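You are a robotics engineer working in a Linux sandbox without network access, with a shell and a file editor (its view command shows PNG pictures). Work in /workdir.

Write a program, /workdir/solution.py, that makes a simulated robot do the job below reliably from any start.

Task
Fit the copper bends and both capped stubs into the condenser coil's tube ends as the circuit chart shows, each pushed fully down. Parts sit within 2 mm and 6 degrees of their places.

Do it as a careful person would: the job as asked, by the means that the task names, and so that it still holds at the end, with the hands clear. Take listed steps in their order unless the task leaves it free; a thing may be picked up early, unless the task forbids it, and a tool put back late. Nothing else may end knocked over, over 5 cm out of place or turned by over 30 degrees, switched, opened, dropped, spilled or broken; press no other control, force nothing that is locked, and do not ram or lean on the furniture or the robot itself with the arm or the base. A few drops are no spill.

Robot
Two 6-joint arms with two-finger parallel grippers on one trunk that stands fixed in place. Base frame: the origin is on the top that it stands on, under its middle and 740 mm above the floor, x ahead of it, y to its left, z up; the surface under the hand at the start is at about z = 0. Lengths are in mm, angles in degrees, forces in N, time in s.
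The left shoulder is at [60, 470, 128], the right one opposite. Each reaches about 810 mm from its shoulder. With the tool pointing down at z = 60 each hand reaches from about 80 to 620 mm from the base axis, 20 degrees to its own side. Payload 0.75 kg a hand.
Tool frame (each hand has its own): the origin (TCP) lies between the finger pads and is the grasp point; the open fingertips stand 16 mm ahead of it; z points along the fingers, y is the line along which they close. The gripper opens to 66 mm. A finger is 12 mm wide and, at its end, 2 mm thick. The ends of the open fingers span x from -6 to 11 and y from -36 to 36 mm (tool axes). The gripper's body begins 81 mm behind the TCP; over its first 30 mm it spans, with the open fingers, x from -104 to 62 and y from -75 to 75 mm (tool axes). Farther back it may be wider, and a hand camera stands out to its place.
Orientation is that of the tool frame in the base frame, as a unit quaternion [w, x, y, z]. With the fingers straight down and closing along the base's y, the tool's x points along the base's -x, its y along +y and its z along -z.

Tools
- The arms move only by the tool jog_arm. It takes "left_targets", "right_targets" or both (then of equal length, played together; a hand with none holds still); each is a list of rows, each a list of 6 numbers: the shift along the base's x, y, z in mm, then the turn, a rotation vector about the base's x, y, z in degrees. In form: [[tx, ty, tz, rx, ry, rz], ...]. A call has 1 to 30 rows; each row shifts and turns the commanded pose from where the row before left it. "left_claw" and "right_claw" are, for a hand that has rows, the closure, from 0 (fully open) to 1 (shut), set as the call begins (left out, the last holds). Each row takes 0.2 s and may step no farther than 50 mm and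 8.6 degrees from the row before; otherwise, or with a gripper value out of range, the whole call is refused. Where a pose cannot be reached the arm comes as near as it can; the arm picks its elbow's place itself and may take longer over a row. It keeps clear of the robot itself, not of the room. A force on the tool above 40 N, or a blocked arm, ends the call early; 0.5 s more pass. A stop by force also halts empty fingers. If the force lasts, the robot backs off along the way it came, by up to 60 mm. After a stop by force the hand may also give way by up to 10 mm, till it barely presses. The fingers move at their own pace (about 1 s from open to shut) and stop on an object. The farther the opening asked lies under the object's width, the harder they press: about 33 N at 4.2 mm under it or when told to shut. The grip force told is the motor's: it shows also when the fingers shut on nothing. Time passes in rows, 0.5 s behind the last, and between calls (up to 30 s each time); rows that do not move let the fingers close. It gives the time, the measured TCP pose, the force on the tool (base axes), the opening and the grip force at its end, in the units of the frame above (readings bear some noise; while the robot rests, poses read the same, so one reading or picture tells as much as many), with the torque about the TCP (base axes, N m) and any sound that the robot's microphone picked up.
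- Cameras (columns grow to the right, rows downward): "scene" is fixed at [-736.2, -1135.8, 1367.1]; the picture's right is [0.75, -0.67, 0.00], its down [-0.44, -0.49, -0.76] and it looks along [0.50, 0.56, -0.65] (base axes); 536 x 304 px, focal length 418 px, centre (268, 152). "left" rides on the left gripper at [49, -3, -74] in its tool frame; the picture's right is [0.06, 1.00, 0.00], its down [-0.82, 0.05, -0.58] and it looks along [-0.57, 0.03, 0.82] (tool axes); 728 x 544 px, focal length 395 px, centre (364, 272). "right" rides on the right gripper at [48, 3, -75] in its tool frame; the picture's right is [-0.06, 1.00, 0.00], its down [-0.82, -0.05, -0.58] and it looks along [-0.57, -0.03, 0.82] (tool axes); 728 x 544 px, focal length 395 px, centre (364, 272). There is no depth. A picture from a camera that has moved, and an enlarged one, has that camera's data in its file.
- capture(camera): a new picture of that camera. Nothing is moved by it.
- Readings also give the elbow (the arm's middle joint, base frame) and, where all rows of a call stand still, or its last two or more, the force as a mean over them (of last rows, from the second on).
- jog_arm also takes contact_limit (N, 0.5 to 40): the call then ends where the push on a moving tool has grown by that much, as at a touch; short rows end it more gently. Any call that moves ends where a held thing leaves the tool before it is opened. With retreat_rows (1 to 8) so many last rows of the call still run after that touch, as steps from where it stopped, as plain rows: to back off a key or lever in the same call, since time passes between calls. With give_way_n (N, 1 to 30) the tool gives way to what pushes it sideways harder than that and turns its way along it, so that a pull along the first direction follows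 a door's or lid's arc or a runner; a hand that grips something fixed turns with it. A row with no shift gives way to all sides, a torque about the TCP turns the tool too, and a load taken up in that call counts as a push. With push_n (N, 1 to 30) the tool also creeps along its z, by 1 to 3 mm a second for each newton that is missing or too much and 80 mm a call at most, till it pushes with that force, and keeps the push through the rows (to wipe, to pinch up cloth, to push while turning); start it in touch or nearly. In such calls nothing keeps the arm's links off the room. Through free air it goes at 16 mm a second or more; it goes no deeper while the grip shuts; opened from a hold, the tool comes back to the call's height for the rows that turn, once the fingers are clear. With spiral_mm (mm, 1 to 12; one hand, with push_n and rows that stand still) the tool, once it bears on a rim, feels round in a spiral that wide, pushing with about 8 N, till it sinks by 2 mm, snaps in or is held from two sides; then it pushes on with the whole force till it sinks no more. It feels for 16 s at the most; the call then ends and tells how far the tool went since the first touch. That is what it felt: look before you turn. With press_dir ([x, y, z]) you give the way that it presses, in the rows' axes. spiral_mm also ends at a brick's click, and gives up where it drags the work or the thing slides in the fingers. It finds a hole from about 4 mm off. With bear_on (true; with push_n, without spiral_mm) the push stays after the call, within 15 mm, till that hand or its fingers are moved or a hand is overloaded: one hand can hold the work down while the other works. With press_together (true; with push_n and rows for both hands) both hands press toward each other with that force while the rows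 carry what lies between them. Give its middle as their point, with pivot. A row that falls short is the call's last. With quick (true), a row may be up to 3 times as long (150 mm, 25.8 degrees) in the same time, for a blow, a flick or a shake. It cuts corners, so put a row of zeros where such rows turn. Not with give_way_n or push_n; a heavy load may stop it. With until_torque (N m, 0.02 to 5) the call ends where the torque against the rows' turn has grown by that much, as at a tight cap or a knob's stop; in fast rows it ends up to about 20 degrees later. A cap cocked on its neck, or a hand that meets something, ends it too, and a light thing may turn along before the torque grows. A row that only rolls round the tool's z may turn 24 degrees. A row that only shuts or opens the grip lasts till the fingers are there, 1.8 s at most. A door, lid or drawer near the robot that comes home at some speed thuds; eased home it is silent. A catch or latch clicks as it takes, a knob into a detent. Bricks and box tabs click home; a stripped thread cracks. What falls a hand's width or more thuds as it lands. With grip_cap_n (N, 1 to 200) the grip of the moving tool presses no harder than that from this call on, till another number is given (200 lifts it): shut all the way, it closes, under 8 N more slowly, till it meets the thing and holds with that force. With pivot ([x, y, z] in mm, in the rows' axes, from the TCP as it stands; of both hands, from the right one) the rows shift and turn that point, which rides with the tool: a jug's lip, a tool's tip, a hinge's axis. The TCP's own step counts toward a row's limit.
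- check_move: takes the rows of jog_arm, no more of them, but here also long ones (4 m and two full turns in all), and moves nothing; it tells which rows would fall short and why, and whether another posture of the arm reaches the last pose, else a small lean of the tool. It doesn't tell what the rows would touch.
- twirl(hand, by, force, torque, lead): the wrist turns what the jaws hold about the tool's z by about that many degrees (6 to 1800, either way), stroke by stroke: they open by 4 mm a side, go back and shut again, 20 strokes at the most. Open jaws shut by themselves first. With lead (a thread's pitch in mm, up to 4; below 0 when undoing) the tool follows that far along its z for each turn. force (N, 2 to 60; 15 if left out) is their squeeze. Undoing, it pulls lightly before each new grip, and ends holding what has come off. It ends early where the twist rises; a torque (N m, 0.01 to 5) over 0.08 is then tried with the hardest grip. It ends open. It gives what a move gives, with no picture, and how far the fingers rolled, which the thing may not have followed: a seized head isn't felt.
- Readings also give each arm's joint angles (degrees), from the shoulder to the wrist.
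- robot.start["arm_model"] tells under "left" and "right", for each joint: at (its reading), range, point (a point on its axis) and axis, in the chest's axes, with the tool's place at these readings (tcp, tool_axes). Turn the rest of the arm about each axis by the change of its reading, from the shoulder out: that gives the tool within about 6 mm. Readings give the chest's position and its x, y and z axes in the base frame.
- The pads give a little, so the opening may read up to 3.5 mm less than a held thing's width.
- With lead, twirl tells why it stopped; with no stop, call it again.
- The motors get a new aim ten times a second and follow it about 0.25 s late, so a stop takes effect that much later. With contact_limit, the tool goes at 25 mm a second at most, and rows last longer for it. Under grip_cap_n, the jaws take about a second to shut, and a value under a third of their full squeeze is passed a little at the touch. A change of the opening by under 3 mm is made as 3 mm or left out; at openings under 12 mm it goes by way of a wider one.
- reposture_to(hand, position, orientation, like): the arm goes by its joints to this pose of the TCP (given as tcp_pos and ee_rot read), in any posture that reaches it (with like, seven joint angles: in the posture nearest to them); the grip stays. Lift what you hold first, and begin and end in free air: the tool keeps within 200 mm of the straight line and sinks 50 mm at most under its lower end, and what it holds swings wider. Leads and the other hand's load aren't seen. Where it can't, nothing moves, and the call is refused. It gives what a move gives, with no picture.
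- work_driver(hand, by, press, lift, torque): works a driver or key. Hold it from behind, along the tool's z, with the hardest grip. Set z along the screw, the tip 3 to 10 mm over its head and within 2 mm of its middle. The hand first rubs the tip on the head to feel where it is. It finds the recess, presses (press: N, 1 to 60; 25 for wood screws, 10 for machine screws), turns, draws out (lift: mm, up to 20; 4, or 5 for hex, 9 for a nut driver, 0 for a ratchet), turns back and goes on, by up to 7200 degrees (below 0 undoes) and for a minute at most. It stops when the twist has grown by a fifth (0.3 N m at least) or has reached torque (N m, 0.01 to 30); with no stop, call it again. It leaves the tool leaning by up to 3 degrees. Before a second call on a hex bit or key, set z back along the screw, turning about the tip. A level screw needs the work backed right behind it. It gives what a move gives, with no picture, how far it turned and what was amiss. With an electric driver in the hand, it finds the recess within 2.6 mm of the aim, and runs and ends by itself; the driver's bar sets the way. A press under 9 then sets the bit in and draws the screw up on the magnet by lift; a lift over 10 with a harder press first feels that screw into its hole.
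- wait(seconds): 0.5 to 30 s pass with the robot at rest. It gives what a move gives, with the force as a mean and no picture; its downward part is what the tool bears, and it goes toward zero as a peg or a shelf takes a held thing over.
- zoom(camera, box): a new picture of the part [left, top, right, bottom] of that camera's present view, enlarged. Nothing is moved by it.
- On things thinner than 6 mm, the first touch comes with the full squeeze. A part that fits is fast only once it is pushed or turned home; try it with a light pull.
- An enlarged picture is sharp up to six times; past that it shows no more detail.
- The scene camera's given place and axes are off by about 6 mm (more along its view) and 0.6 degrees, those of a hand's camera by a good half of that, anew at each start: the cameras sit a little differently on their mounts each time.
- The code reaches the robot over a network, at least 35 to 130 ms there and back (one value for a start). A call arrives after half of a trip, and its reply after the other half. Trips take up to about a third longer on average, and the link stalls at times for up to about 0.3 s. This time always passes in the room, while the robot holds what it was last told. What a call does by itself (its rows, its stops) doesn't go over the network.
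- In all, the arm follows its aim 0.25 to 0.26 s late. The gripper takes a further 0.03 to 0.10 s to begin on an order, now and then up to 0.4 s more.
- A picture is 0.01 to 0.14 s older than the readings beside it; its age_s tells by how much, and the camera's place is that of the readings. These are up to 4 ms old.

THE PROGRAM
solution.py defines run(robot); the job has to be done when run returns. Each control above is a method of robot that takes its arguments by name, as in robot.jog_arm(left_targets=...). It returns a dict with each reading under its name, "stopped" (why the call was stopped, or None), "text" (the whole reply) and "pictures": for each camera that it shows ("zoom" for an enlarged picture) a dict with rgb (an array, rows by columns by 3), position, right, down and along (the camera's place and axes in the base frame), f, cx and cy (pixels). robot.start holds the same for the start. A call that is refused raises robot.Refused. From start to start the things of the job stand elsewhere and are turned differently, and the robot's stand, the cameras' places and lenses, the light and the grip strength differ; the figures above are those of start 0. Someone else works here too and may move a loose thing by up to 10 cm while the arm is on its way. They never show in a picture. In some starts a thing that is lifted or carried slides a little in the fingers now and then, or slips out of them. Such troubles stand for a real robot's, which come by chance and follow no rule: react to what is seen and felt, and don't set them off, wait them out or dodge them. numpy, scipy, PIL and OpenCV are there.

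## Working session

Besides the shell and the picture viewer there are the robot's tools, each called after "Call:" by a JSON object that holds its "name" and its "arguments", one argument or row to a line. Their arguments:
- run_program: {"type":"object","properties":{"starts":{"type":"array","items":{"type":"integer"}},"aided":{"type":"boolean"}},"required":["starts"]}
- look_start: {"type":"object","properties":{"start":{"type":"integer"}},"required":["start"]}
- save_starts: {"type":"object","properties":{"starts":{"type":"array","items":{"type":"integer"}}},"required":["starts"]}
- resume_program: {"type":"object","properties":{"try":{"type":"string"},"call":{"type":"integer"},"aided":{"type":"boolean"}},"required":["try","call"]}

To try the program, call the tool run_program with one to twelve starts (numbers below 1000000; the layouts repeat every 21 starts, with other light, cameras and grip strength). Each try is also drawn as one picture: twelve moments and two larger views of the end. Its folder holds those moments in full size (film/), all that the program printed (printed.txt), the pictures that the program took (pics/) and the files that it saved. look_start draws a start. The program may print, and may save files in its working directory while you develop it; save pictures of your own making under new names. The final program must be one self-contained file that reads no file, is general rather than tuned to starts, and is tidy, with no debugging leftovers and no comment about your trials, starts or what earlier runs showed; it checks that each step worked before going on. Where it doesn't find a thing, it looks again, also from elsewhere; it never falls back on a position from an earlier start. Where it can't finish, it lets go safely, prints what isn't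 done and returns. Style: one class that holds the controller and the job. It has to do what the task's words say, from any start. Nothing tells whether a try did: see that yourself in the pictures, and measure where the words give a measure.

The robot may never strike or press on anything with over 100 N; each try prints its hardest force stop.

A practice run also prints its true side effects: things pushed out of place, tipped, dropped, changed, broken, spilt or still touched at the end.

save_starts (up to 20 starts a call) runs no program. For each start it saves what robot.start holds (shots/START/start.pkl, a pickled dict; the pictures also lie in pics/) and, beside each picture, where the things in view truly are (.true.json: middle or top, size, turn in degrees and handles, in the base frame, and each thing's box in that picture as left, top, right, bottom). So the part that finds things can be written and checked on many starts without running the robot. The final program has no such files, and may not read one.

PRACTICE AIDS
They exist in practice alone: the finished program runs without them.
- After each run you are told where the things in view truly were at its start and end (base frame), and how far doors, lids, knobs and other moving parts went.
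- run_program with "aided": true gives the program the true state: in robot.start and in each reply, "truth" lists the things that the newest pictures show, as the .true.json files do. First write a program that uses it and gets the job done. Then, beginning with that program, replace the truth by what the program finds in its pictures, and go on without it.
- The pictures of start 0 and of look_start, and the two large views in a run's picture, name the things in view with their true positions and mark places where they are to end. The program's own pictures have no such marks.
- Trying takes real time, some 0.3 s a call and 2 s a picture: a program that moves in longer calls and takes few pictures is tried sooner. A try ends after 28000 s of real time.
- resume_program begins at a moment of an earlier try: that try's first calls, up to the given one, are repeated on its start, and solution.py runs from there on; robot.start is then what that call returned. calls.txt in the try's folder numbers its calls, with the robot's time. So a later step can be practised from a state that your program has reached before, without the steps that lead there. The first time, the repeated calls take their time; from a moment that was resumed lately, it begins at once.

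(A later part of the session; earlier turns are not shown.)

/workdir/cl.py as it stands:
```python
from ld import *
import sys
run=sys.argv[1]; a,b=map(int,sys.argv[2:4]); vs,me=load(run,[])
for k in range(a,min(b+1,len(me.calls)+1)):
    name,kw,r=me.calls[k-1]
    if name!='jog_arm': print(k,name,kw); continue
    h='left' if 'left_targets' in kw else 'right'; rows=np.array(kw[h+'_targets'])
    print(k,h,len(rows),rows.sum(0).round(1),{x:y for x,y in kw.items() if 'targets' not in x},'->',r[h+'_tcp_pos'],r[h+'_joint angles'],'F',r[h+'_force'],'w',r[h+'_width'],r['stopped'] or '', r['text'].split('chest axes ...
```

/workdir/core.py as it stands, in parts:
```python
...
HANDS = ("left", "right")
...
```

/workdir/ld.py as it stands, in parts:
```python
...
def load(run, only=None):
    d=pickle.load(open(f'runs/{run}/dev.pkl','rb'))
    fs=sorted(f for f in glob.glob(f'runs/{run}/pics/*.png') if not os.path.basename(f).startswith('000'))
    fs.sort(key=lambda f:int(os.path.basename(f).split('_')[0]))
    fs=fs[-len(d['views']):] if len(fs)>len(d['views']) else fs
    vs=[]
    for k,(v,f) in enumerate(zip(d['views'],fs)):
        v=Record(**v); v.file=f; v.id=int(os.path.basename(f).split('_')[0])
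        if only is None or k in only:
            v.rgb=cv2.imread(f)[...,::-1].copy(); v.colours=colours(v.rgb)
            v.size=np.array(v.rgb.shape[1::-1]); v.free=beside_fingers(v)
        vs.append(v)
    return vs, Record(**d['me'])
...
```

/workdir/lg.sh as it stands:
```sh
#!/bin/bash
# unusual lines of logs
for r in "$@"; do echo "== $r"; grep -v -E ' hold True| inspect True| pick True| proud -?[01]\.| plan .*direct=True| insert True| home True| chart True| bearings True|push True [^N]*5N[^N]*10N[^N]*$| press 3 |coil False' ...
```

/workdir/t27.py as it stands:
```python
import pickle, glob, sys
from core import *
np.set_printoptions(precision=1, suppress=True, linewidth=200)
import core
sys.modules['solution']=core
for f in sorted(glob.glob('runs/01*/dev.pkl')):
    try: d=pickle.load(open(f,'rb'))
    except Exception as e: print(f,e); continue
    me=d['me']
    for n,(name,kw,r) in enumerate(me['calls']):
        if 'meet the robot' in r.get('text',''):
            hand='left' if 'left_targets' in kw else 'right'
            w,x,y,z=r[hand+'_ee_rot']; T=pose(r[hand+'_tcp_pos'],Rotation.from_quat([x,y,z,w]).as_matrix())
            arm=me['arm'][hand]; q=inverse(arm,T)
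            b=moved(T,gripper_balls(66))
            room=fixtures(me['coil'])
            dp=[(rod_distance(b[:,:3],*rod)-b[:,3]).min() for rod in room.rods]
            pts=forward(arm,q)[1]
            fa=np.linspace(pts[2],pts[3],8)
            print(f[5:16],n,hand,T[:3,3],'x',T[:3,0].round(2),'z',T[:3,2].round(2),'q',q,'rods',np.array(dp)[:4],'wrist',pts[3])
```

```bash
cd /workdir && W=210 ./lg.sh 016_start2 | head -120
```

```text
== 016_start2
37 76s survey missing 0
52 104s INJECT short[76.4, 236.8, 179.5]y-148t16
56 108s   now [('short', [216.0, 280.0, 22.0], 0), ('short', [-613.0, -648.0, -734.0], 91), ('short', [209.0, 13.0, 22.0], 0), ('short', [216.0, 201.0, 22.0], 0), ('short', [126.0, 202.0, 32.0], 0), ('short', [
56 108s  TRAVEL FAILED left [273.2, 150.8, 206.1] [-196.7, 82.4, -6.8, 13.1, 20.2, -175.0]
56 108s insert False (10, 1)
56 108s DROPPED at [79.7, 241.0, 159.0]
60 113s after drop missing 0
102 174s  ADDED short[212.3, 281.2, 21.5]y160t0 0.69 TRUE[216.0, 280.0, 22.0]y158t0
103 174s plan (18, 9) 10.2 left g3.7 w13 direct=False 3s
121 212s put_down short[46.6, 153.2, 22.2]y-90t1
141 249s INJECT short[232.1, -21.0, 210.2]y51t1
145 253s   now [('short', [216.0, 280.0, 22.0], 0), ('short', [209.0, 13.0, 22.0], 0), ('short', [220.0, -39.0, 6.0], 91), ('short', [280.0, 153.0, 147.0], 0), ('short', [-36.0, -111.0, 22.0], 0), ('short', [16
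145 253s  TRAVEL FAILED right [268.9, -155.1, 206.5] [-41.9, 127.8, 23.0, -1.0, -0.3, 21.0]
145 253s insert False (18, 9)
145 253s DROPPED at [231.6, -22.7, 188.0]
149 257s  ADDED short[215.0, -36.7, 6.3]y24t90 0.74 TRUE[220.0, -39.0, 6.0]y-159t91
149 257s after drop missing 0
154 267s plan (18, 9) 6.5 left g0.0 w13 direct=False 4s
172 299s put_down short[46.4, 154.7, 23.0]y-90t0
228 386s INJECT cross[183.3, -211.3, 152.8]y90t1
232 390s   now [('tall ', [176.0, -197.0, 19.0], 76)]
232 390s  TRAVEL FAILED right [272.0, -25.0, 229.4] [-88.4, -192.6, -44.8, -1.5, 0.6, 30.3]
232 390s insert False (14, 6)
232 390s DROPPED at [183.4, -212.1, 120.1]
236 394s  ADDED cross[171.4, -190.5, 16.4]y24t90 0.64 TRUE[176.0, -197.0, 19.0]y-164t76
236 394s after drop missing 0
240 396s plan (14, 6) 24.5 right g4.0 w13 direct=False 4s
257 430s put_down cross[21.3, -175.9, 5.8]y60t90
260 433s  ADDED short[-39.7, -109.7, 21.5]y170t0 0.85 TRUE[-36.0, -111.0, 22.0]y-6t0
261 433s plan (14, 6) 10.6 right g4.0 w13 direct=False 5s
279 470s put_down cross[2.0, -174.7, 32.6]y121t0
332 550s INJECT blue [138.4, 250.9, 145.8]y38t10
336 554s   now [('blue ', [140.0, 148.0, 27.0], 89)]
336 554s  TRAVEL FAILED left [261.3, 183.0, 222.7] [-124.8, 61.6, -51.6, 1.8, -13.4, 158.0]
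336 554s insert False (0,)
336 554s DROPPED at [139.0, 255.9, 114.5]
340 559s after drop missing 1
343 565s  ADDED blue [121.6, 156.0, 42.0]y0t0 0.67 TRUE[140.0, 148.0, 27.0]y-136t89
343 565s survey missing 0
347 571s inspect False blue [136.7, 143.6, 42.0]y0t0 v347 n3 [(25, 0.2)] best[(62, 0.41)] TRUE[140.0, 148.0, 27.0]y-136t89
351 574s inspect False blue [136.6, 145.1, 42.0]y0t0 v351 n3 [(24, 0.16)] best[(84, 0.48)] TRUE[140.0, 148.0, 27.0]y-136t89
355 576s inspect False blue [136.0, 144.0, 42.0]y0t0 v355 n3 [(30, 0.21)] best[(83, 0.49)] TRUE[140.0, 148.0, 27.0]y-136t89
359 579s inspect False blue [136.8, 144.6, 42.0]y0t0 v359 n3 [(49, 0.36)] best[(89, 0.52)] TRUE[140.0, 148.0, 27.0]y-136t89
363 582s inspect False blue [135.8, 144.0, 42.0]y0t0 v363 n3 [(35, 0.23)] best[(85, 0.5)] TRUE[140.0, 148.0, 27.0]y-136t89
367 584s inspect False blue [136.4, 144.6, 42.0]y0t0 v367 n3 [(29, 0.18)] best[(81, 0.45)] TRUE[140.0, 148.0, 27.0]y-136t89
371 587s inspect False blue [136.6, 144.6, 42.0]y0t0 v371 n3 [(22, 0.14)] best[(84, 0.47)] TRUE[140.0, 148.0, 27.0]y-136t89
375 589s inspect False blue [136.6, 144.8, 42.0]y0t0 v375 n3 [(27, 0.18)] best[(83, 0.46)] TRUE[140.0, 148.0, 27.0]y-136t89
379 592s inspect False blue [135.8, 144.1, 42.0]y0t0 v379 n3 [(46, 0.38)] best[(82, 0.46)] TRUE[140.0, 148.0, 27.0]y-136t89
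383 594s inspect False blue [136.7, 144.8, 42.0]y0t0 v383 n3 [(24, 0.16)] best[(83, 0.46)] TRUE[140.0, 148.0, 27.0]y-136t89
387 597s inspect False blue [136.5, 144.7, 42.0]y0t0 v387 n3 [(25, 0.16)] best[(83, 0.48)] TRUE[140.0, 148.0, 27.0]y-136t89
391 599s inspect False blue [136.6, 144.7, 42.0]y0t0 v391 n3 [(28, 0.2)] best[(82, 0.46)] TRUE[140.0, 148.0, 27.0]y-136t89
395 602s inspect False blue [135.5, 144.2, 42.0]y0t0 v395 n3 [(24, 0.16)] best[(85, 0.48)] TRUE[140.0, 148.0, 27.0]y-136t89
409 629s INJECT red s[126.0, -257.3, 101.0]y-25t5
413 633s   now [('red i', [212.0, -250.0, 8.0], 90)]
413 633s  TRAVEL FAILED right [293.4, -183.5, 224.1] [-169.7, -69.6, -95.1, -2.1, -6.9, -145.0]
413 633s insert False (19,)
413 633s DROPPED at [126.9, -260.3, 70.3]
417 637s after drop missing 1
428 658s  ADDED red s[208.7, -251.3, 7.8]y48t90 0.48 TRUE[212.0, -250.0, 8.0]y42t90
428 658s survey missing 0
432 662s plan (19,) inf None 0s
436 666s plan (19,) inf None 0s
440 668s plan (19,) inf None 0s
444 671s plan (19,) inf None 0s
448 674s plan (19,) inf None 0s
452 677s plan (19,) inf None 0s
456 680s plan (19,) inf None 0s
460 682s plan (19,) inf None 0s
464 685s plan (19,) inf None 0s
468 688s plan (19,) inf None 0s
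472 691s plan (19,) inf None 0s
476 694s plan (19,) inf None 0s
480 697s plan (19,) inf None 0s
485 708s inspect False blue [128.6, 150.7, 17.8]y-132t90 v485 n4 [(69, 0.48)] best[(69, 0.48)] TRUE[140.0, 148.0, 27.0]y-136t89
489 711s inspect False blue [129.1, 150.9, 17.8]y-132t90 v489 n4 [(66, 0.42)] best[(66, 0.42)] TRUE[140.0, 148.0, 27.0]y-136t89
493 714s inspect False blue [129.1, 151.1, 17.8]y-132t90 v493 n4 [(68, 0.44)] best[(68, 0.44)] TRUE[140.0, 148.0, 27.0]y-136t89
497 717s inspect False blue [130.1, 148.4, 17.8]y-132t90 v497 n4 [(70, 0.5)] best[(70, 0.5)] TRUE[140.0, 148.0, 27.0]y-136t89
501 721s inspect False blue [129.3, 150.7, 17.8]y-132t90 v501 n4 [(72, 0.46)] best[(72, 0.46)] TRUE[140.0, 148.0, 27.0]y-136t89
505 724s inspect False blue [129.2, 150.8, 17.8]y-132t90 v505 n4 [(68, 0.43)] best[(68, 0.43)] TRUE[140.0, 148.0, 27.0]y-136t89
509 726s inspect False blue [129.0, 151.2, 17.8]y-132t90 v509 n4 [(69, 0.44)] best[(69, 0.44)] TRUE[140.0, 148.0, 27.0]y-136t89
513 729s inspect False blue [129.2, 151.4, 17.8]y-132t90 v513 n4 [(66, 0.45)] best[(66, 0.45)] TRUE[140.0, 148.0, 27.0]y-136t89
517 732s inspect False blue [129.3, 151.0, 17.8]y-132t90 v517 n4 [(68, 0.43)] best[(68, 0.43)] TRUE[140.0, 148.0, 27.0]y-136t89
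521 735s inspect False blue [129.1, 151.0, 17.8]y-132t90 v521 n4 [(70, 0.44)] best[(70, 0.44)] TRUE[140.0, 148.0, 27.0]y-136t89
525 738s inspect False blue [136.3, 154.8, 42.0]y0t0 v525 n4 [(21, 0.19)] best[(76, 0.53)] TRUE[140.0, 148.0, 27.0]y-136t89
529 742s inspect False blue [132.3, 151.8, 42.0]y0t0 v529 n2 [(31, 0.34)] best[(81, 0.57)] TRUE[140.0, 148.0, 27.0]y-136t89
533 744s inspect False blue [131.9, 151.5, 42.0]y0t0 v533 n2 [(37, 0.38)] best[(78, 0.56)] TRUE[140.0, 148.0, 27.0]y-136t89
537 747s inspect False blue [131.7, 151.2, 42.0]y0t0 v537 n3 [(29, 0.32)] best[(78, 0.55)] TRUE[140.0, 148.0, 27.0]y-136t89
541 757s  ADDED red s[224.3, -275.4, 32.0]y0t0 0.65 
542 757s plan (19,) inf None 0s
546 760s inspect False red s[223.8, -275.2, 32.0]y0t0 v546 n4 [None] best[] 
550 763s inspect False red s[223.8, -275.2, 32.0]y0t0 v550 n4 [None] best[] 
554 766s inspect False red s[223.8, -275.2, 32.0]y0t0 v554 n4 [None] best[] 
558 768s plan (19,) inf None 0s
562 771s plan (19,) inf None 0s
566 774s plan (19,) inf None 0s
570 777s plan (19,) inf None 0s
574 780s plan (19,) inf None 0s
578 782s plan (19,) inf None 0s
582 785s plan (19,) inf None 0s
586 788s plan (19,) inf None 0s
590 791s plan (19,) inf None 0s
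594 794s plan (19,) inf None 0s
599 802s inspect False blue [133.9, 145.7, 17.8]y-132t90 v599 n4 [(84, 0.58)] best[(84, 0.58)] TRUE[140.0, 148.0, 27.0]y-136t89
603 806s inspect False blue [135.7, 146.0, 17.8]y-132t90 v603 n4 [(95, 0.58)] best[(95, 0.58)] TRUE[140.0, 148.0, 27.0]y-136t89
607 808s inspect False blue [135.8, 146.1, 17.8]y-132t90 v607 n4 [(94, 0.57)] best[(94, 0.57)] TRUE[140.0, 148.0, 27.0]y-136t89
611 811s inspect False blue [135.7, 145.9, 17.8]y-132t90 v611 n4 [(93, 0.56)] best[(93, 0.56)] TRUE[140.0, 148.0, 27.0]y-136t89
615 814s inspect False blue [135.5, 146.0, 17.8]y-132t90 v615 n4 [(97, 0.59)] best[(97, 0.59)] TRUE[140.0, 148.0, 27.0]y-136t89
619 816s inspect False blue [135.8, 146.2, 17.8]y-132t90 v619 n4 [(94, 0.57)] best[(94, 0.57)] TRUE[140.0, 148.0, 27.0]y-136t89
623 819s inspect False blue [135.8, 146.2, 17.8]y-132t90 v623 n4 [(95, 0.58)] best[(95, 0.58)] TRUE[140.0, 148.0, 27.0]y-136t89
627 821s inspect False blue [135.9, 146.3, 17.8]y-132t90 v627 n4 [(96, 0.58)] best[(96, 0.58)] TRUE[140.0, 148.0, 27.0]y-136t89
631 824s inspect False blue [136.0, 146.3, 17.8]y-132t90 v631 n4 [(92, 0.56)] best[(92, 0.56)] TRUE[140.0, 148.0, 27.0]y-136t89
635 828s inspect False blue [133.1, 146.9, 17.8]y-132t90 v635 n4 [(77, 0.53)] best[(77, 0.53)] TRUE[140.0, 148.0, 27.0]y-136t89
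639 830s inspect False blue [133.0, 146.7, 17.8]y-132t90 v639 n4 [(77, 0.53)] best[(77, 0.53)] TRUE[140.0, 148.0, 27.0]y-136t89
643 833s inspect False blue [132.7, 146.5, 17.8]y-132t90 v643 n4 [(79, 0.55)] best[(79, 0.55)] TRUE[140.0, 148.0, 27.0]y-136t89
647 835s inspect False blue [132.7, 146.2, 17.8]y-132t90 v647 n4 [(77, 0.53)] best[(77, 0.53)] TRUE[140.0, 148.0, 27.0]y-136t89
651 838s inspect False blue [132.5, 146.8, 17.8]y-132t90 v651 n4 [(78, 0.54)] best[(78, 0.54)] TRUE[140.0, 148.0, 27.0]y-136t89
656 846s plan (19,) inf None 0s
660 849s plan (19,) inf None 0s
663 852s  REMOVED blue [132.5, 146.8, 17.8]y-132t90 TRUE[140.0, 148.0, 27.0]y-136t89
```

```bash
cd /workdir && for r in 016_start5 016_start6; do W=190 ./lg.sh $r | grep -v "  now" | awk '{k=$3" "$4" "$5; if(k!=last || c<1) print; c=(k==last)?c+1:0; last=k}' | head -75; done
```

```text
== 016_start5
61 139s survey missing 0
67 152s plan (10, 1) 8.9 left g2.5 w51 direct=False 2s
85 183s put_down short[231.2, 402.9, 24.2]y59t1
99 206s INJECT short[261.6, 315.1, 185.7]y158t19
103 210s  TRAVEL FAILED left [283.0, 200.7, 207.1] [-16.8, 113.4, -1.2, -3.9, 19.4, -50.5]
103 210s insert False (10, 1)
103 210s DROPPED at [254.9, 316.8, 165.3]
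107 214s after drop missing 0
150 281s plan (18, 9) 6.5 left g0.0 w13 direct=False 4s
169 318s put_down short[32.2, 133.7, 27.3]y-120t2
176 337s  OUT OF REACH ["right hand out of reach, approached as far as the arm can: row 30 (row 30: the arm would meet the robot's body; short by 7.0 mm and 0.0 degrees)"]
176 337s  TRAVEL FAILED right [27.4, 124.2, 80.9] [3.6, -7.3, -12.6, -2.8, -1.1, 0.2]
176 337s pick False short[34.0, 134.9, 21.9]y-121t0 v173 n3 [(137, 0.97)] best[(140, 0.97)] w 26.0 False
181 349s  ADDED short[40.1, 326.6, 21.5]y110t0 0.62 TRUE[37.0, 332.0, 6.0]y65t91
182 349s plan (18, 9) 6.4 left g0.0 w13 direct=False 5s
199 383s put_down short[208.3, 49.3, 22.4]y180t0
217 415s INJECT short[194.0, 24.0, 132.0]y0t0
221 420s  TRAVEL FAILED right [280.7, -103.4, 207.7] [-89.7, 127.2, -54.8, 0.2, -0.2, -29.5]
221 420s insert False (18, 9)
221 420s DROPPED at [193.9, 24.1, 110.2]
225 424s after drop missing 0
230 435s plan (18, 9) 26.3 left g5.6 w13 direct=False 2s
237 STOP stopped in row 2 (left hand): the force on the tool passed its limit at 40 N (the readings are from after the stop); the commanded pose is now the mea
237 449s  REACH FAILED left [25.9, 326.3, 17.0] [0.3, 1.6, 0.7, -0.0, 0.2, -0.6]
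251 467s put_down short[33.0, 293.5, 8.1]y-59t90
255 470s plan (18, 9) 9.6 left g2.5 w51 direct=False 4s
272 508s put_down short[74.7, 137.3, 24.4]y90t1
324 592s INJECT cross[170.2, -190.8, 102.7]y90t1
328 596s  TRAVEL FAILED right [276.8, 18.9, 224.3] [-106.2, -223.0, -94.9, -0.2, 1.2, 30.8]
328 596s insert False (14, 6)
328 596s DROPPED at [169.4, -190.6, 70.0]
332 600s after drop missing 1
349 635s  ADDED cross[207.6, -409.3, 6.4]y-144t90 0.57 TRUE[205.0, -406.0, 6.0]y31t91
349 635s survey missing 0
353 639s plan (14, 6) 11.5 right g4.0 w13 direct=False 3s
369 675s put_down cross[227.2, -345.2, 32.9]y179t0
425 766s INJECT blue [189.0, 276.0, 171.5]y119t19
429 771s  TRAVEL FAILED left [269.6, 232.0, 223.8] [-75.6, 34.6, -27.6, 0.6, 23.1, -119.1]
429 771s insert False (0,)
429 771s DROPPED at [184.0, 285.3, 141.3]
433 775s  ADDED blue [210.5, 253.9, 32.0]y0t0 0.69 TRUE[215.0, 250.0, 8.0]y19t90
433 775s after drop missing 0
437 777s inspect False blue [215.6, 248.6, 32.0]y0t0 v437 n2 [(32, 0.29)] best[(74, 0.47)] TRUE[215.0, 250.0, 8.0]y19t90
441 781s plan (0,) inf None 0s
445 784s plan (0,) inf None 0s
498 836s INJECT red s[147.9, -196.4, 119.7]y-40t11
502 841s  TRAVEL FAILED right [301.4, -133.6, 221.9] [-155.8, -56.1, -78.1, -3.0, -15.0, -159.2]
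502 841s insert False (19,)
502 841s DROPPED at [147.8, -202.4, 88.3]
506 846s after drop missing 1
516 871s  ADDED short[15.5, 80.3, 6.4]y-96t90 0.54 TRUE[9.0, 80.0, 6.0]y83t91
522 882s  ADDED blue [222.2, 248.6, 32.0]y0t0 0.58 TRUE[215.0, 250.0, 8.0]y19t90
533 903s survey missing 1
538 912s inspect False blue [222.2, 248.6, 32.0]y0t0 v538 n2 [None] best[] TRUE[215.0, 250.0, 8.0]y19t90
542 914s inspect False blue [222.2, 248.6, 32.0]y0t0 v542 n2 [None] best[] TRUE[215.0, 250.0, 8.0]y19t90
546 917s plan (0,) inf None 0s
550 920s plan (0,) inf None 0s
596 962s  ADDED red s[134.4, -163.6, 17.8]y120t90 0.49 TRUE[131.0, -162.0, 18.0]y119t90
596 962s survey missing 0
601 972s plan (19,) 26.7 right g4.0 w16 direct=False 1s
608 STOP stopped in row 1 (right hand): the force on the tool passed its limit at 52 N (the readings are from after the stop); the commanded pose is now the me
610 987s pick False red s[133.7, -161.3, 18.4]y119t91 v604 n1 [(146, 0.99)] best[(146, 0.99)] w 27.9 False
613 990s  ADDED red s[162.6, -151.2, 42.0]y0t0 0.76 
614 990s plan (19,) inf None 0s
618 994s inspect False red s[162.6, -151.2, 42.0]y0t0 v618 n4 [None] best[] 
622 996s inspect False red s[161.4, -146.2, 42.0]y0t0 v622 n4 [None] best[] 
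634 1005s plan (19,) inf None 0s
637 1008s  ADDED red s[159.2, -146.2, 42.0]y0t0 0.65 
638 1008s plan (19,) inf None 0s
642 1011s inspect False red s[159.2, -146.2, 42.0]y0t0 v642 n4 [None] best[] 
646 1013s inspect False red s[159.2, -146.2, 42.0]y0t0 v646 n4 [None] best[] 
653 1019s  ADDED red s[159.1, -146.9, 42.0]y0t0 0.65 
654 1019s plan (19,) inf None 0s
658 1022s inspect False red s[159.1, -146.9, 42.0]y0t0 v658 n4 [None] best[] 
== 016_start6
41 89s survey missing 0
45 94s plan (10, 1) 9.0 left g2.5 w51 direct=False 2s
62 123s put_down short[227.2, 401.8, 24.4]y60t0
77 143s INJECT short[254.7, 351.4, 180.0]y-128t1
81 148s  TRAVEL FAILED left [279.1, 202.1, 207.4] [-25.5, 145.5, -6.0, 0.7, 0.4, 21.7]
81 148s insert False (10, 1)
81 148s DROPPED at [255.1, 350.4, 159.0]
85 152s after drop missing 0
88 158s  ADDED short[44.2, 257.1, 6.3]y48t90 0.65 TRUE[44.0, 258.0, 6.0]y-128t91
122 210s plan (18, 9) 13.2 left g2.5 w51 direct=False 4s
137 242s put_down short[30.6, 137.0, 24.4]y60t1
144 261s  OUT OF REACH ["right hand out of reach, approached as far as the arm can: row 30 (row 30: the arm would meet the robot's body; short by 4.0 mm and 0.0 degrees)"]
144 261s  TRAVEL FAILED right [26.3, 127.9, 81.2] [2.5, -4.3, -8.7, -1.8, -1.2, 0.4]
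144 261s pick False short[32.6, 138.7, 22.2]y58t0 v141 n3 [(172, 0.98)] best[(173, 0.99)] w 25.9 False
153 289s  OUT OF REACH ["right hand out of reach, approached as far as the arm can: row 30 (row 30: the arm would meet the robot's body; short by 12.0 mm and 0.0 degrees)"]
153 289s  TRAVEL FAILED right [23.6, 128.5, 81.1] [4.5, -5.3, -6.4, -2.2, -0.7, 0.5]
153 289s pick False short[30.2, 139.1, 22.1]y-122t0 v150 n3 [(167, 0.98)] best[(168, 0.98)] w 25.9 False
158 302s  ADDED short[175.8, 55.0, 6.4]y96t90 0.62 TRUE[174.0, 54.0, 6.0]y-90t91
159 302s plan (18, 9) 8.9 left g2.5 w51 direct=False 5s
182 352s put_down short[-9.7, -174.6, 23.0]y-30t2
199 386s INJECT short[91.1, -100.8, 124.0]y-75t4
203 391s  TRAVEL FAILED right [281.6, -102.1, 206.5] [-189.6, -0.2, -62.3, -3.6, 1.7, 74.6]
203 391s insert False (18, 9)
203 391s DROPPED at [91.7, -101.9, 102.6]
207 395s  ADDED short[77.9, -33.1, 6.3]y-96t90 0.76 TRUE[75.0, -39.0, 10.0]y-105t100
207 395s after drop missing 0
211 399s plan (18, 9) 24.6 left g4.0 w13 direct=False 3s
234 442s put_down short[29.4, 223.8, 9.6]y30t89
238 446s plan (18, 9) 12.7 right g2.5 w51 direct=False 4s
265 494s put_down short[8.7, 186.6, 9.4]y30t91
271 508s plan (18, 9) 9.0 right g2.5 w51 direct=False 4s
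295 563s put_down short[11.2, -171.8, 24.8]y90t0
316 595s  push False [-2.7, 0.3, 15.4] 5N[-2.0, 2.2, 11.4]F17
352 649s INJECT cross[177.7, -189.0, 103.3]y90t1
356 654s  TRAVEL FAILED right [276.1, 20.8, 228.0] [-98.5, -223.4, -94.8, 0.3, 0.5, 29.9]
356 654s insert False (14, 6)
356 654s DROPPED at [177.0, -188.7, 70.3]
360 659s after drop missing 1
363 665s  ADDED cross[212.0, -382.0, 6.4]y156t90 0.58 TRUE[206.0, -385.0, 6.0]y-24t91
363 665s survey missing 0
367 672s plan (14, 6) 11.1 right g4.0 w13 direct=False 5s
389 718s put_down cross[299.7, -322.8, 33.5]y150t1
446 813s INJECT blue [132.3, 302.4, 138.3]y25t7
450 818s  TRAVEL FAILED left [265.2, 233.3, 223.6] [-134.2, 65.4, -58.8, 2.5, -8.8, 144.8]
450 818s insert False (0,)
450 818s DROPPED at [132.5, 306.3, 106.7]
454 824s after drop missing 1
471 863s  ADDED blue [210.8, 255.4, 7.8]y0t90 0.54 TRUE[210.0, 259.0, 8.0]y-178t90
471 863s survey missing 0
475 866s plan (0,) inf None 0s
479 870s plan (0,) inf None 0s
539 932s INJECT red s[177.2, -183.5, 161.0]y-82t18
543 936s  TRAVEL FAILED right [301.4, -130.4, 222.7] [-122.6, -43.2, -37.6, -1.2, 24.5, 154.5]
543 936s insert False (19,)
543 936s DROPPED at [176.2, -192.8, 130.7]
547 940s  ADDED red s[226.9, -205.4, 32.0]y0t0 0.7 TRUE[227.0, -216.0, 8.0]y-178t90
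547 940s after drop missing 0
551 943s plan (19,) inf None 0s
555 948s inspect False red s[230.5, -213.1, 7.9]y-178t90 v555 n1 [(43, 0.41)] best[(43, 0.41)] TRUE[227.0, -216.0, 8.0]y-178t90
559 951s plan (19,) inf None 0s
563 954s plan (19,) inf None 0s
604 992s plan (0,) inf None 0s
608 995s plan (0,) inf None 0s
661 1046s plan (19,) inf None 0s
665 1050s inspect False red s[231.1, -212.8, 7.7]y-178t91 v665 n1 [(43, 0.43)] best[(43, 0.43)] TRUE[227.0, -216.0, 8.0]y-178t90
669 1053s inspect False red s[231.1, -212.8, 7.7]y-178t91 v669 n1 [(47, 0.47)] best[(47, 0.47)] TRUE[227.0, -216.0, 8.0]y-178t90
673 1056s plan (19,) inf None 0s
677 1058s inspect False red s[230.7, -212.8, 7.7]y-177t90 v677 n1 [(41, 0.41)] best[(41, 0.41)] TRUE[227.0, -216.0, 8.0]y-178t90
681 1061s inspect False red s[230.7, -212.8, 7.7]y-177t90 v681 n1 [(41, 0.39)] best[(41, 0.39)] TRUE[227.0, -216.0, 8.0]y-178t90
689 1067s plan (19,) inf None 0s
693 1070s inspect False red s[230.4, -212.9, 7.7]y-178t90 v693 n1 [(43, 0.42)] best[(43, 0.42)] TRUE[227.0, -216.0, 8.0]y-178t90
697 1074s plan (19,) inf None 0s
701 1078s inspect False red s[231.0, -212.7, 7.7]y-178t90 v701 n1 [(47, 0.46)] best[(47, 0.46)] TRUE[227.0, -216.0, 8.0]y-178t90
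704 1082s  REMOVED blue [211.1, 259.8, 7.8]y2t89 TRUE[210.0, 259.0, 8.0]y-178t90
```

```bash
cd /workdir && sed -i "s/fs=fs\[-len(d\['views'\]):\] if len(fs)>len(d\['views'\]) else fs/fs=fs[-len(d['views']):] if len(fs)>len(d['views']) else fs/; s/if only is None or k in only:/if (only is None or k in only) and not hasattr(v,'scene'):/" ld.py && python3 cl.py 016_start5 232 240 | cut -c1-260; python3 cl.py 016_start5 602 610 | cut -c1-260; sed -i 's/01\[1-9\]/016/' t28.py; sed -i 's/runs\/01\*/runs\/01[56]*/' t27.py; python3 t27.py; cat ov.py
```

```text
232 left 20 [-65.4  -4.9 -77.6  30.7 -31.7  79.5] {} -> [22.9, 325.0, 56.9] [101.5, -18.0, 0.0, 145.4, 2.3, 67.9, 6.0] F [0.3, -1.4, 4.5] w 22.5  : [[1.0, 0.0, 0.0], [0.0, 1.0, 0.0], [0.0, 0.0, 1.0]]
233 zoom {'camera': 'left', 'box': [254, 62, 582, 307]}
234 left 4 [  0.2   5.1 -24.1   0.   -0.3   0.4] {} -> [23.6, 330.4, 33.5] [101.8, -14.6, 0.0, 148.4, 2.2, 62.0, 6.8] F [0.5, -1.3, 4.6] w 22.5  : [[1.0, 0.0, 0.0], [0.0, 1.0, 0.0], [0.0, 0.0, 1.0]]
235 left 5 [  1.1   4.4 -18.6  -0.3   0.1  -0.3] {} -> [24.4, 334.4, 17.8] [101.8, -12.5, 0.0, 150.7, 2.4, 57.3, 6.0] F [1.5, 2.4, 34.3] w 22.1  : [[1.0, 0.0, 0.0], [0.0, 1.0, 0.0004], [0.0, -0.0004, 1.0]]
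236 left 2 [ 0.5 -2.9  1.1 -1.6 -0.1  0.1] {} -> [24.5, 334.6, 17.8] [101.8, -13.2, 0.0, 151.2, 2.4, 56.7, 5.8] F [-0.2, 4.3, 32.5] w 22.4  : [[1.0, 0.0, 0.0], [0.0, 1.0, 0.0004], [0.0, -0.0004, 1.0]]
237 left 2 [-0.7 -3.7 -0.8  0.1 -0.2  0.3] {} -> [24.5, 334.6, 17.9] [101.9, -13.3, 0.0, 151.2, 2.3, 56.8, 5.9] F [0.8, 0.1, 7.7] w 22.4 stopped in row 2 (left hand): the force on the tool passed its limit at 40 N (the readings are from after the stop); the co
238 left 3 [-1.2 -5.2 12.  -0.7  0.2 -0.1] {} -> [24.3, 332.6, 27.8] [101.8, -14.9, 0.0, 149.9, 2.3, 59.7, 5.9] F [0.3, -0.3, -7.5] w 22.5  stops so far: 1, the hardest at 40 N
239 left 3 [  1.3   6.8 -13.5   1.5  -0.6   0.8] {} -> [24.3, 334.2, 18.3] [102.0, -12.9, 0.0, 150.8, 2.3, 57.2, 6.6] F [0.6, -0.8, 4.9] w 22.5  stops so far: 1, the hardest at 40 N
240 left 2 [-0.2 -2.7  2.  -1.3  0.4 -0.2] {} -> [24.3, 334.2, 18.1] [102.0, -13.2, 0.0, 151.1, 2.3, 56.8, 6.6] F [-0.2, -4.9, 2.7] w 22.5  stops so far: 1, the hardest at 40 N
602 right 1 [0. 0. 0. 0. 0. 0.] {'right_claw': 0.5757575757575757} -> [161.3, -179.8, 126.8] [71.4, -5.6, 0.0, 116.3, -1.1, 70.3, -77.5] F [0.9, 4.6, 3.3] w 27.9  stops so far: 1, the hardest at 40 N
603 right 11 [-17.8  19.7 -61.8  -0.6   2.1  59.2] {} -> [142.1, -158.2, 67.7] [75.5, 2.4, 0.0, 119.4, -0.4, 59.6, -132.7] F [-0.5, 0.7, 4.4] w 27.9  stops so far: 1, the hardest at 40 N
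604 zoom {'camera': 'right', 'box': [140, 21, 572, 344]}
605 right 4 [  0.7   1.  -22.8   0.1   0.6  -0.1] {} -> [141.0, -157.6, 45.3] [75.4, 5.1, 0.0, 120.9, 0.2, 55.6, -133.3] F [-0.3, 2.4, 4.4] w 27.9  stops so far: 1, the hardest at 40 N
606 right 2 [ 3.1  1.6  5.4  1.2 -0.7 -0.4] {} -> [143.3, -156.8, 44.4] [75.0, 5.1, 0.0, 121.1, 0.1, 54.8, -133.3] F [1.7, 8.8, -0.4] w 27.9  stops so far: 1, the hardest at 40 N
607 right 5 [ -0.4  -2.3 -21.5  -0.9   0.1   0.2] {} -> [143.7, -156.9, 37.2] [75.1, 5.7, 0.0, 122.1, -0.2, 52.8, -132.4] F [-2.6, -5.8, 33.2] w 29.2  stops so far: 1, the hardest at 40 N
608 right 1 [0. 0. 0. 0. 0. 0.] {'right_claw': 1.0} -> [144.9, -157.0, 32.6] [75.1, 6.4, 0.0, 122.3, -0.6, 52.0, -132.5] F [0.3, 6.5, -2.6] w 22.4 stopped in row 1 (right hand): the force on the tool passed its limit at 52 N (the readings are from after the st
609 right 1 [0. 0. 0. 0. 0. 0.] {'right_claw': 0.5757575757575757} -> [142.9, -156.0, 33.6] [75.4, 6.2, 0.0, 122.1, -0.4, 52.2, -132.6] F [-0.7, 1.6, -2.0] w 27.4  stops so far: 2, the hardest at 52 N
610 right 6 [ 1.9  4.1 48.9  1.4 -0.5 -0.1] {} -> [146.8, -158.8, 78.4] [74.7, 1.1, 0.0, 118.6, -0.5, 61.1, -131.8] F [0.2, 0.0, -6.2] w 27.9  stops so far: 2, the hardest at 52 N
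015_start42 251 right [157.7  39.9  97.1] x [-0.7  0.1 -0.8] z [ 0.7 -0.1 -0.7] q [ 95.6  51.2  56.2 -47.4  85.8 112.6] rods [ 66.3  35.6  14.6 239.4] wrist [  9.1  51.9 230. ]
015_start42 257 right [166.9  66.2  62.9] x [-0.7  0.1 -0.7] z [ 0.7 -0.  -0.7] q [ 93.9  57.4  50.3 -46.2  82.1 111.4] rods [ 59.4  43.5  30.9 274.1] wrist [ 23.3  72.1 201.6]
015_start50 305 left [54.5 86.7 20.6] x [ 0.6 -0.3 -0.7] z [-0.7  0.3 -0.7] q [-74.2  48.   78.6 -33.3  90.4 141. ] rods [  5.7   7.8  22.1 339.3] wrist [187.5  19.6 153.8]
015_start50 308 left [50.5 87.7 24.1] x [ 0.6 -0.3 -0.7] z [-0.7  0.3 -0.7] q [-74.6  46.6  79.9 -33.6  89.3 141.3] rods [  4.9   5.4  18.9 334.1] wrist [182.9  23.2 159.2]
015_start50 321 left [55.5 85.4 21.8] x [ 0.6 -0.3 -0.7] z [-0.7  0.3 -0.7] q [-74.1  47.6  78.8 -33.3  89.9 141.2] rods [  6.1   8.2  22.1 338.4] wrist [188.1  20.5 156.4]
016_start5/ 175 right [ 30.1 115.7  69.2] x [-0.5 -0.8 -0.2] z [ 0.2  0.1 -1. ] q [ 96.4  58.   37.1 -10.5  77.2  39.4] rods [ 64.6  39.3  19.3 212.4] wrist [ -2.2  84.8 263.9]
016_start6/ 143 right [ 31.4 119.   72.8] x [-0.5 -0.8 -0.2] z [ 0.2  0.2 -1. ] q [ 96.4  58.9  34.7 -10.9  78.6  41.2] rods [ 68.4  44.4  23.4 210.5] wrist [ -2.3  87.8 267.2]
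016_start6/ 152 right [ 30.8 118.6  75. ] x [-0.5 -0.8 -0.2] z [ 0.2  0.1 -1. ] q [ 96.3  59.4  33.3 -10.6  80.1  40.8] rods [ 69.4  46.9  23.9 208.9] wrist [ -2.2  89.5 269.8]
from ld import *
import sys
def overlay(v):
    im=v.rgb[...,::-1].copy()
    for name,T in getattr(v,'parts',[])[-1:]:
        if T is None: continue
        part=[p for p in PARTS if p.name==name][0]
        P=apply(T,part_outline(apply(inv(T),v.camera[:3,3]),part)[0]); h=by_fingers(v,P)
        im=draw(v,P[~h],(0,255,0),im,r=1.2); im=draw(v,P[h],(255,0,0),im,r=1.2)
    cv2.putText(im,f'{v.n} {v.hand}',(5,22),0,.8,(0,255,255),2); return im
if __name__=='__main__':
    run=sys.argv[1]; ns=list(map(int,sys.argv[2:])); vs,_=load(run,[]); idx=[k for k,v in enumerate(vs) if v.n in ns]; vs,me=load(run,idx)
    mont([overlay(vs[k]) for k in idx],'tmp/o.png',min(len(idx),3 if len(idx)>4 else 2),0.7 if len(idx)>4 else 1 if len(idx)<3 else .85)
    print([v.n for v in vs])
```

```bash
cd /workdir && python3 ov.py 016_start5 604 441 >/dev/null; cp tmp/o.png tmp/o1.png; python3 ov.py 016_start2 347 432 >/dev/null; python3 -c "
import cv2,numpy as np
a=cv2.imread('tmp/o1.png');b=cv2.imread('tmp/o.png');cv2.imwrite('tmp/o.png',np.vstack([a,b]))"
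```

```text
(no output)
```

View /workdir/tmp/o.png

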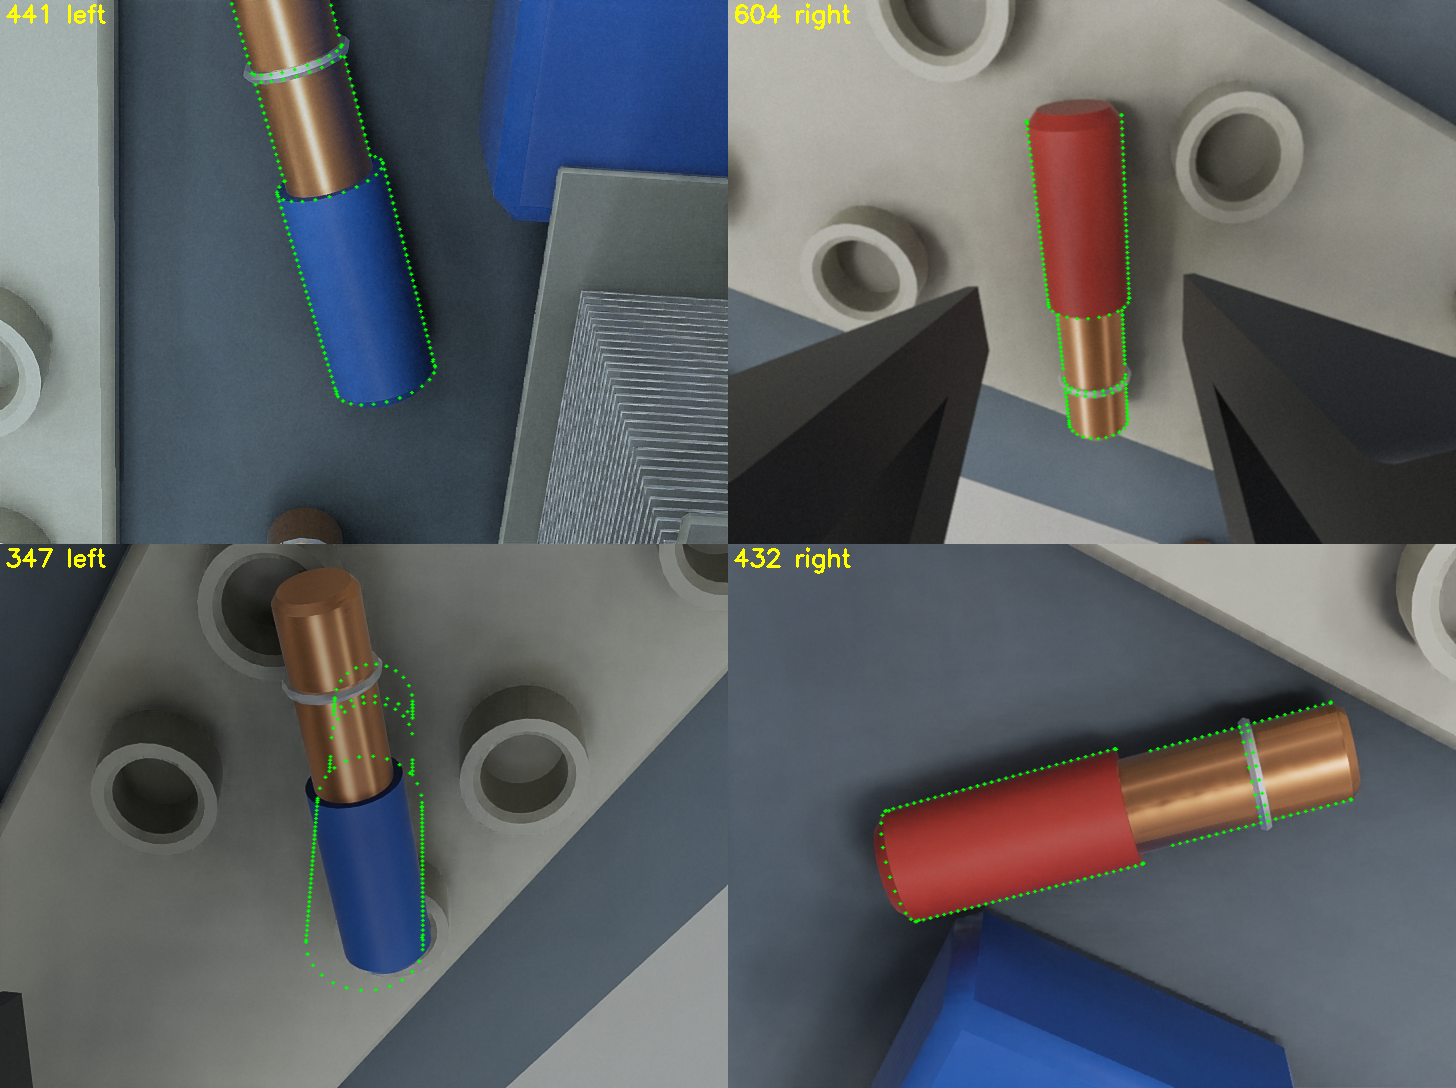

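```bash
cd /workdir && python3 cl.py 015_start41 211 217 | cut -c1-230; cat > t29.py <<'E'
import pickle, glob, sys
from core import *
import core
sys.modules['solution']=core
F=[];G=[]
for f in sorted(glob.glob('runs/01[4-9]*/dev.pkl')):
    calls=pickle.load(open(f,'rb'))['me']['calls']
    for n,(name,kw,r) in enumerate(calls):
        for h in HANDS:
            if kw.get(h+'_claw')==1.0 and r[h+'_tcp_pos'][2]<120:
                F.append((round(calls[n-1][2][h+'_force'][2]),round(r[h+'_force'][2]),round(r[h+'_tcp_pos'][2])))
            if name=='jog_arm' and h+'_targets' in kw and 'push_n' not in kw and r[h+'_tcp_pos'][2]>215: G.append(r[h+'_force'][2])
F=np.array(F); print(len(F)); print(np.percentile(F[:,0],[1,10,50,90,95,99])); print([tuple(x) for x in F.tolist() if x[0]>8 or x[1]>12])
print(len(G),np.percentile(G,[0,1,10,50,90,99,100]))
E
python3 t29.py
```

```text
211 left 4 [  4.3  -2.6 -23.6  -1.3   0.1   0.2] {} -> [76.0, 75.4, 57.6] [91.7, 7.9, 0.0, 115.8, -11.5, 44.0, 34.1] F [-0.5, -1.1, 4.8] w 25.8  : [[1.0, 0.0, 0.0], [0.0, 1.0, 0.0], [0.0, 0.0, 1.0]]
212 left 5 [  2.6  -3.1 -20.3   0.5   0.4   0. ] {} -> [78.8, 73.5, 35.5] [91.0, 10.9, 0.0, 116.5, -11.4, 40.8, 33.8] F [-1.1, 1.9, 3.6] w 25.8  : [[1.0, 0.0, 0.0], [0.0, 1.0, 0.0], [0.0, 0.0, 1.0]]
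213 left 2 [-0.2 -4.9 10.2 -1.4  0.1  0.4] {} -> [79.3, 73.1, 36.0] [90.9, 10.9, 0.0, 116.3, -11.2, 40.9, 33.8] F [-0.4, -0.3, -4.9] w 25.8  : [[1.0, 0.0, 0.0], [0.0, 1.0, 0.0], [0.0, 0.0, 1.0]]
214 left 2 [-0.3 -2.2  2.7 -0.3 -0.3 -0.3] {} -> [79.5, 70.2, 39.4] [90.9, 10.9, 0.0, 115.6, -11.2, 41.5, 33.9] F [1.0, 1.0, -5.4] w 25.8  : [[1.0, 0.0, 0.0], [0.0, 1.0, 0.0], [0.0, 0.0, 1.0]]
215 left 1 [0. 0. 0. 0. 0. 0.] {'left_claw': 1.0} -> [80.2, 70.5, 39.7] [90.9, 10.9, 0.0, 115.5, -11.4, 41.7, 34.1] F [1.8, 0.6, 0.4] w 11.6  : [[1.0, 0.0, 0.0], [0.0, 1.0, 0.0], [0.0, 0.0, 1.0]]
216 left 5 [-0.7 -1.4 41.4 -0.1  0.2 -0.1] {} -> [79.8, 69.9, 78.0] [91.0, 7.0, 0.0, 112.4, -10.3, 48.6, 32.3] F [0.9, -0.9, 0.3] w 0.0 stopped in row 5 (left hand): the held thing left the tool; the commanded pose is now the meas
217 left 1 [0. 0. 0. 0. 0. 0.] {'left_claw': 0.0} -> [79.6, 69.9, 78.0] [91.0, 7.0, 0.0, 112.4, -10.2, 48.6, 32.3] F [0.3, 0.9, 0.5] w 66.0  : [[1.0, 0.0, 0.0], [0.0, 1.0, 0.0], [0.0, 0.0, 1.0]]
172
[-8.   -6.    0.5   6.    9.35 26.87]
[(26, 21, 18), (11, 10, 18), (12, 5, 21), (11, 4, 18), (14, 13, 17), (16, 10, 16), (33, -3, 33), (11, 13, 13), (29, 29, 19)]
1173 [-10.8  -9.1  -6.5  -0.3   5.    6.8   9.5]
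```

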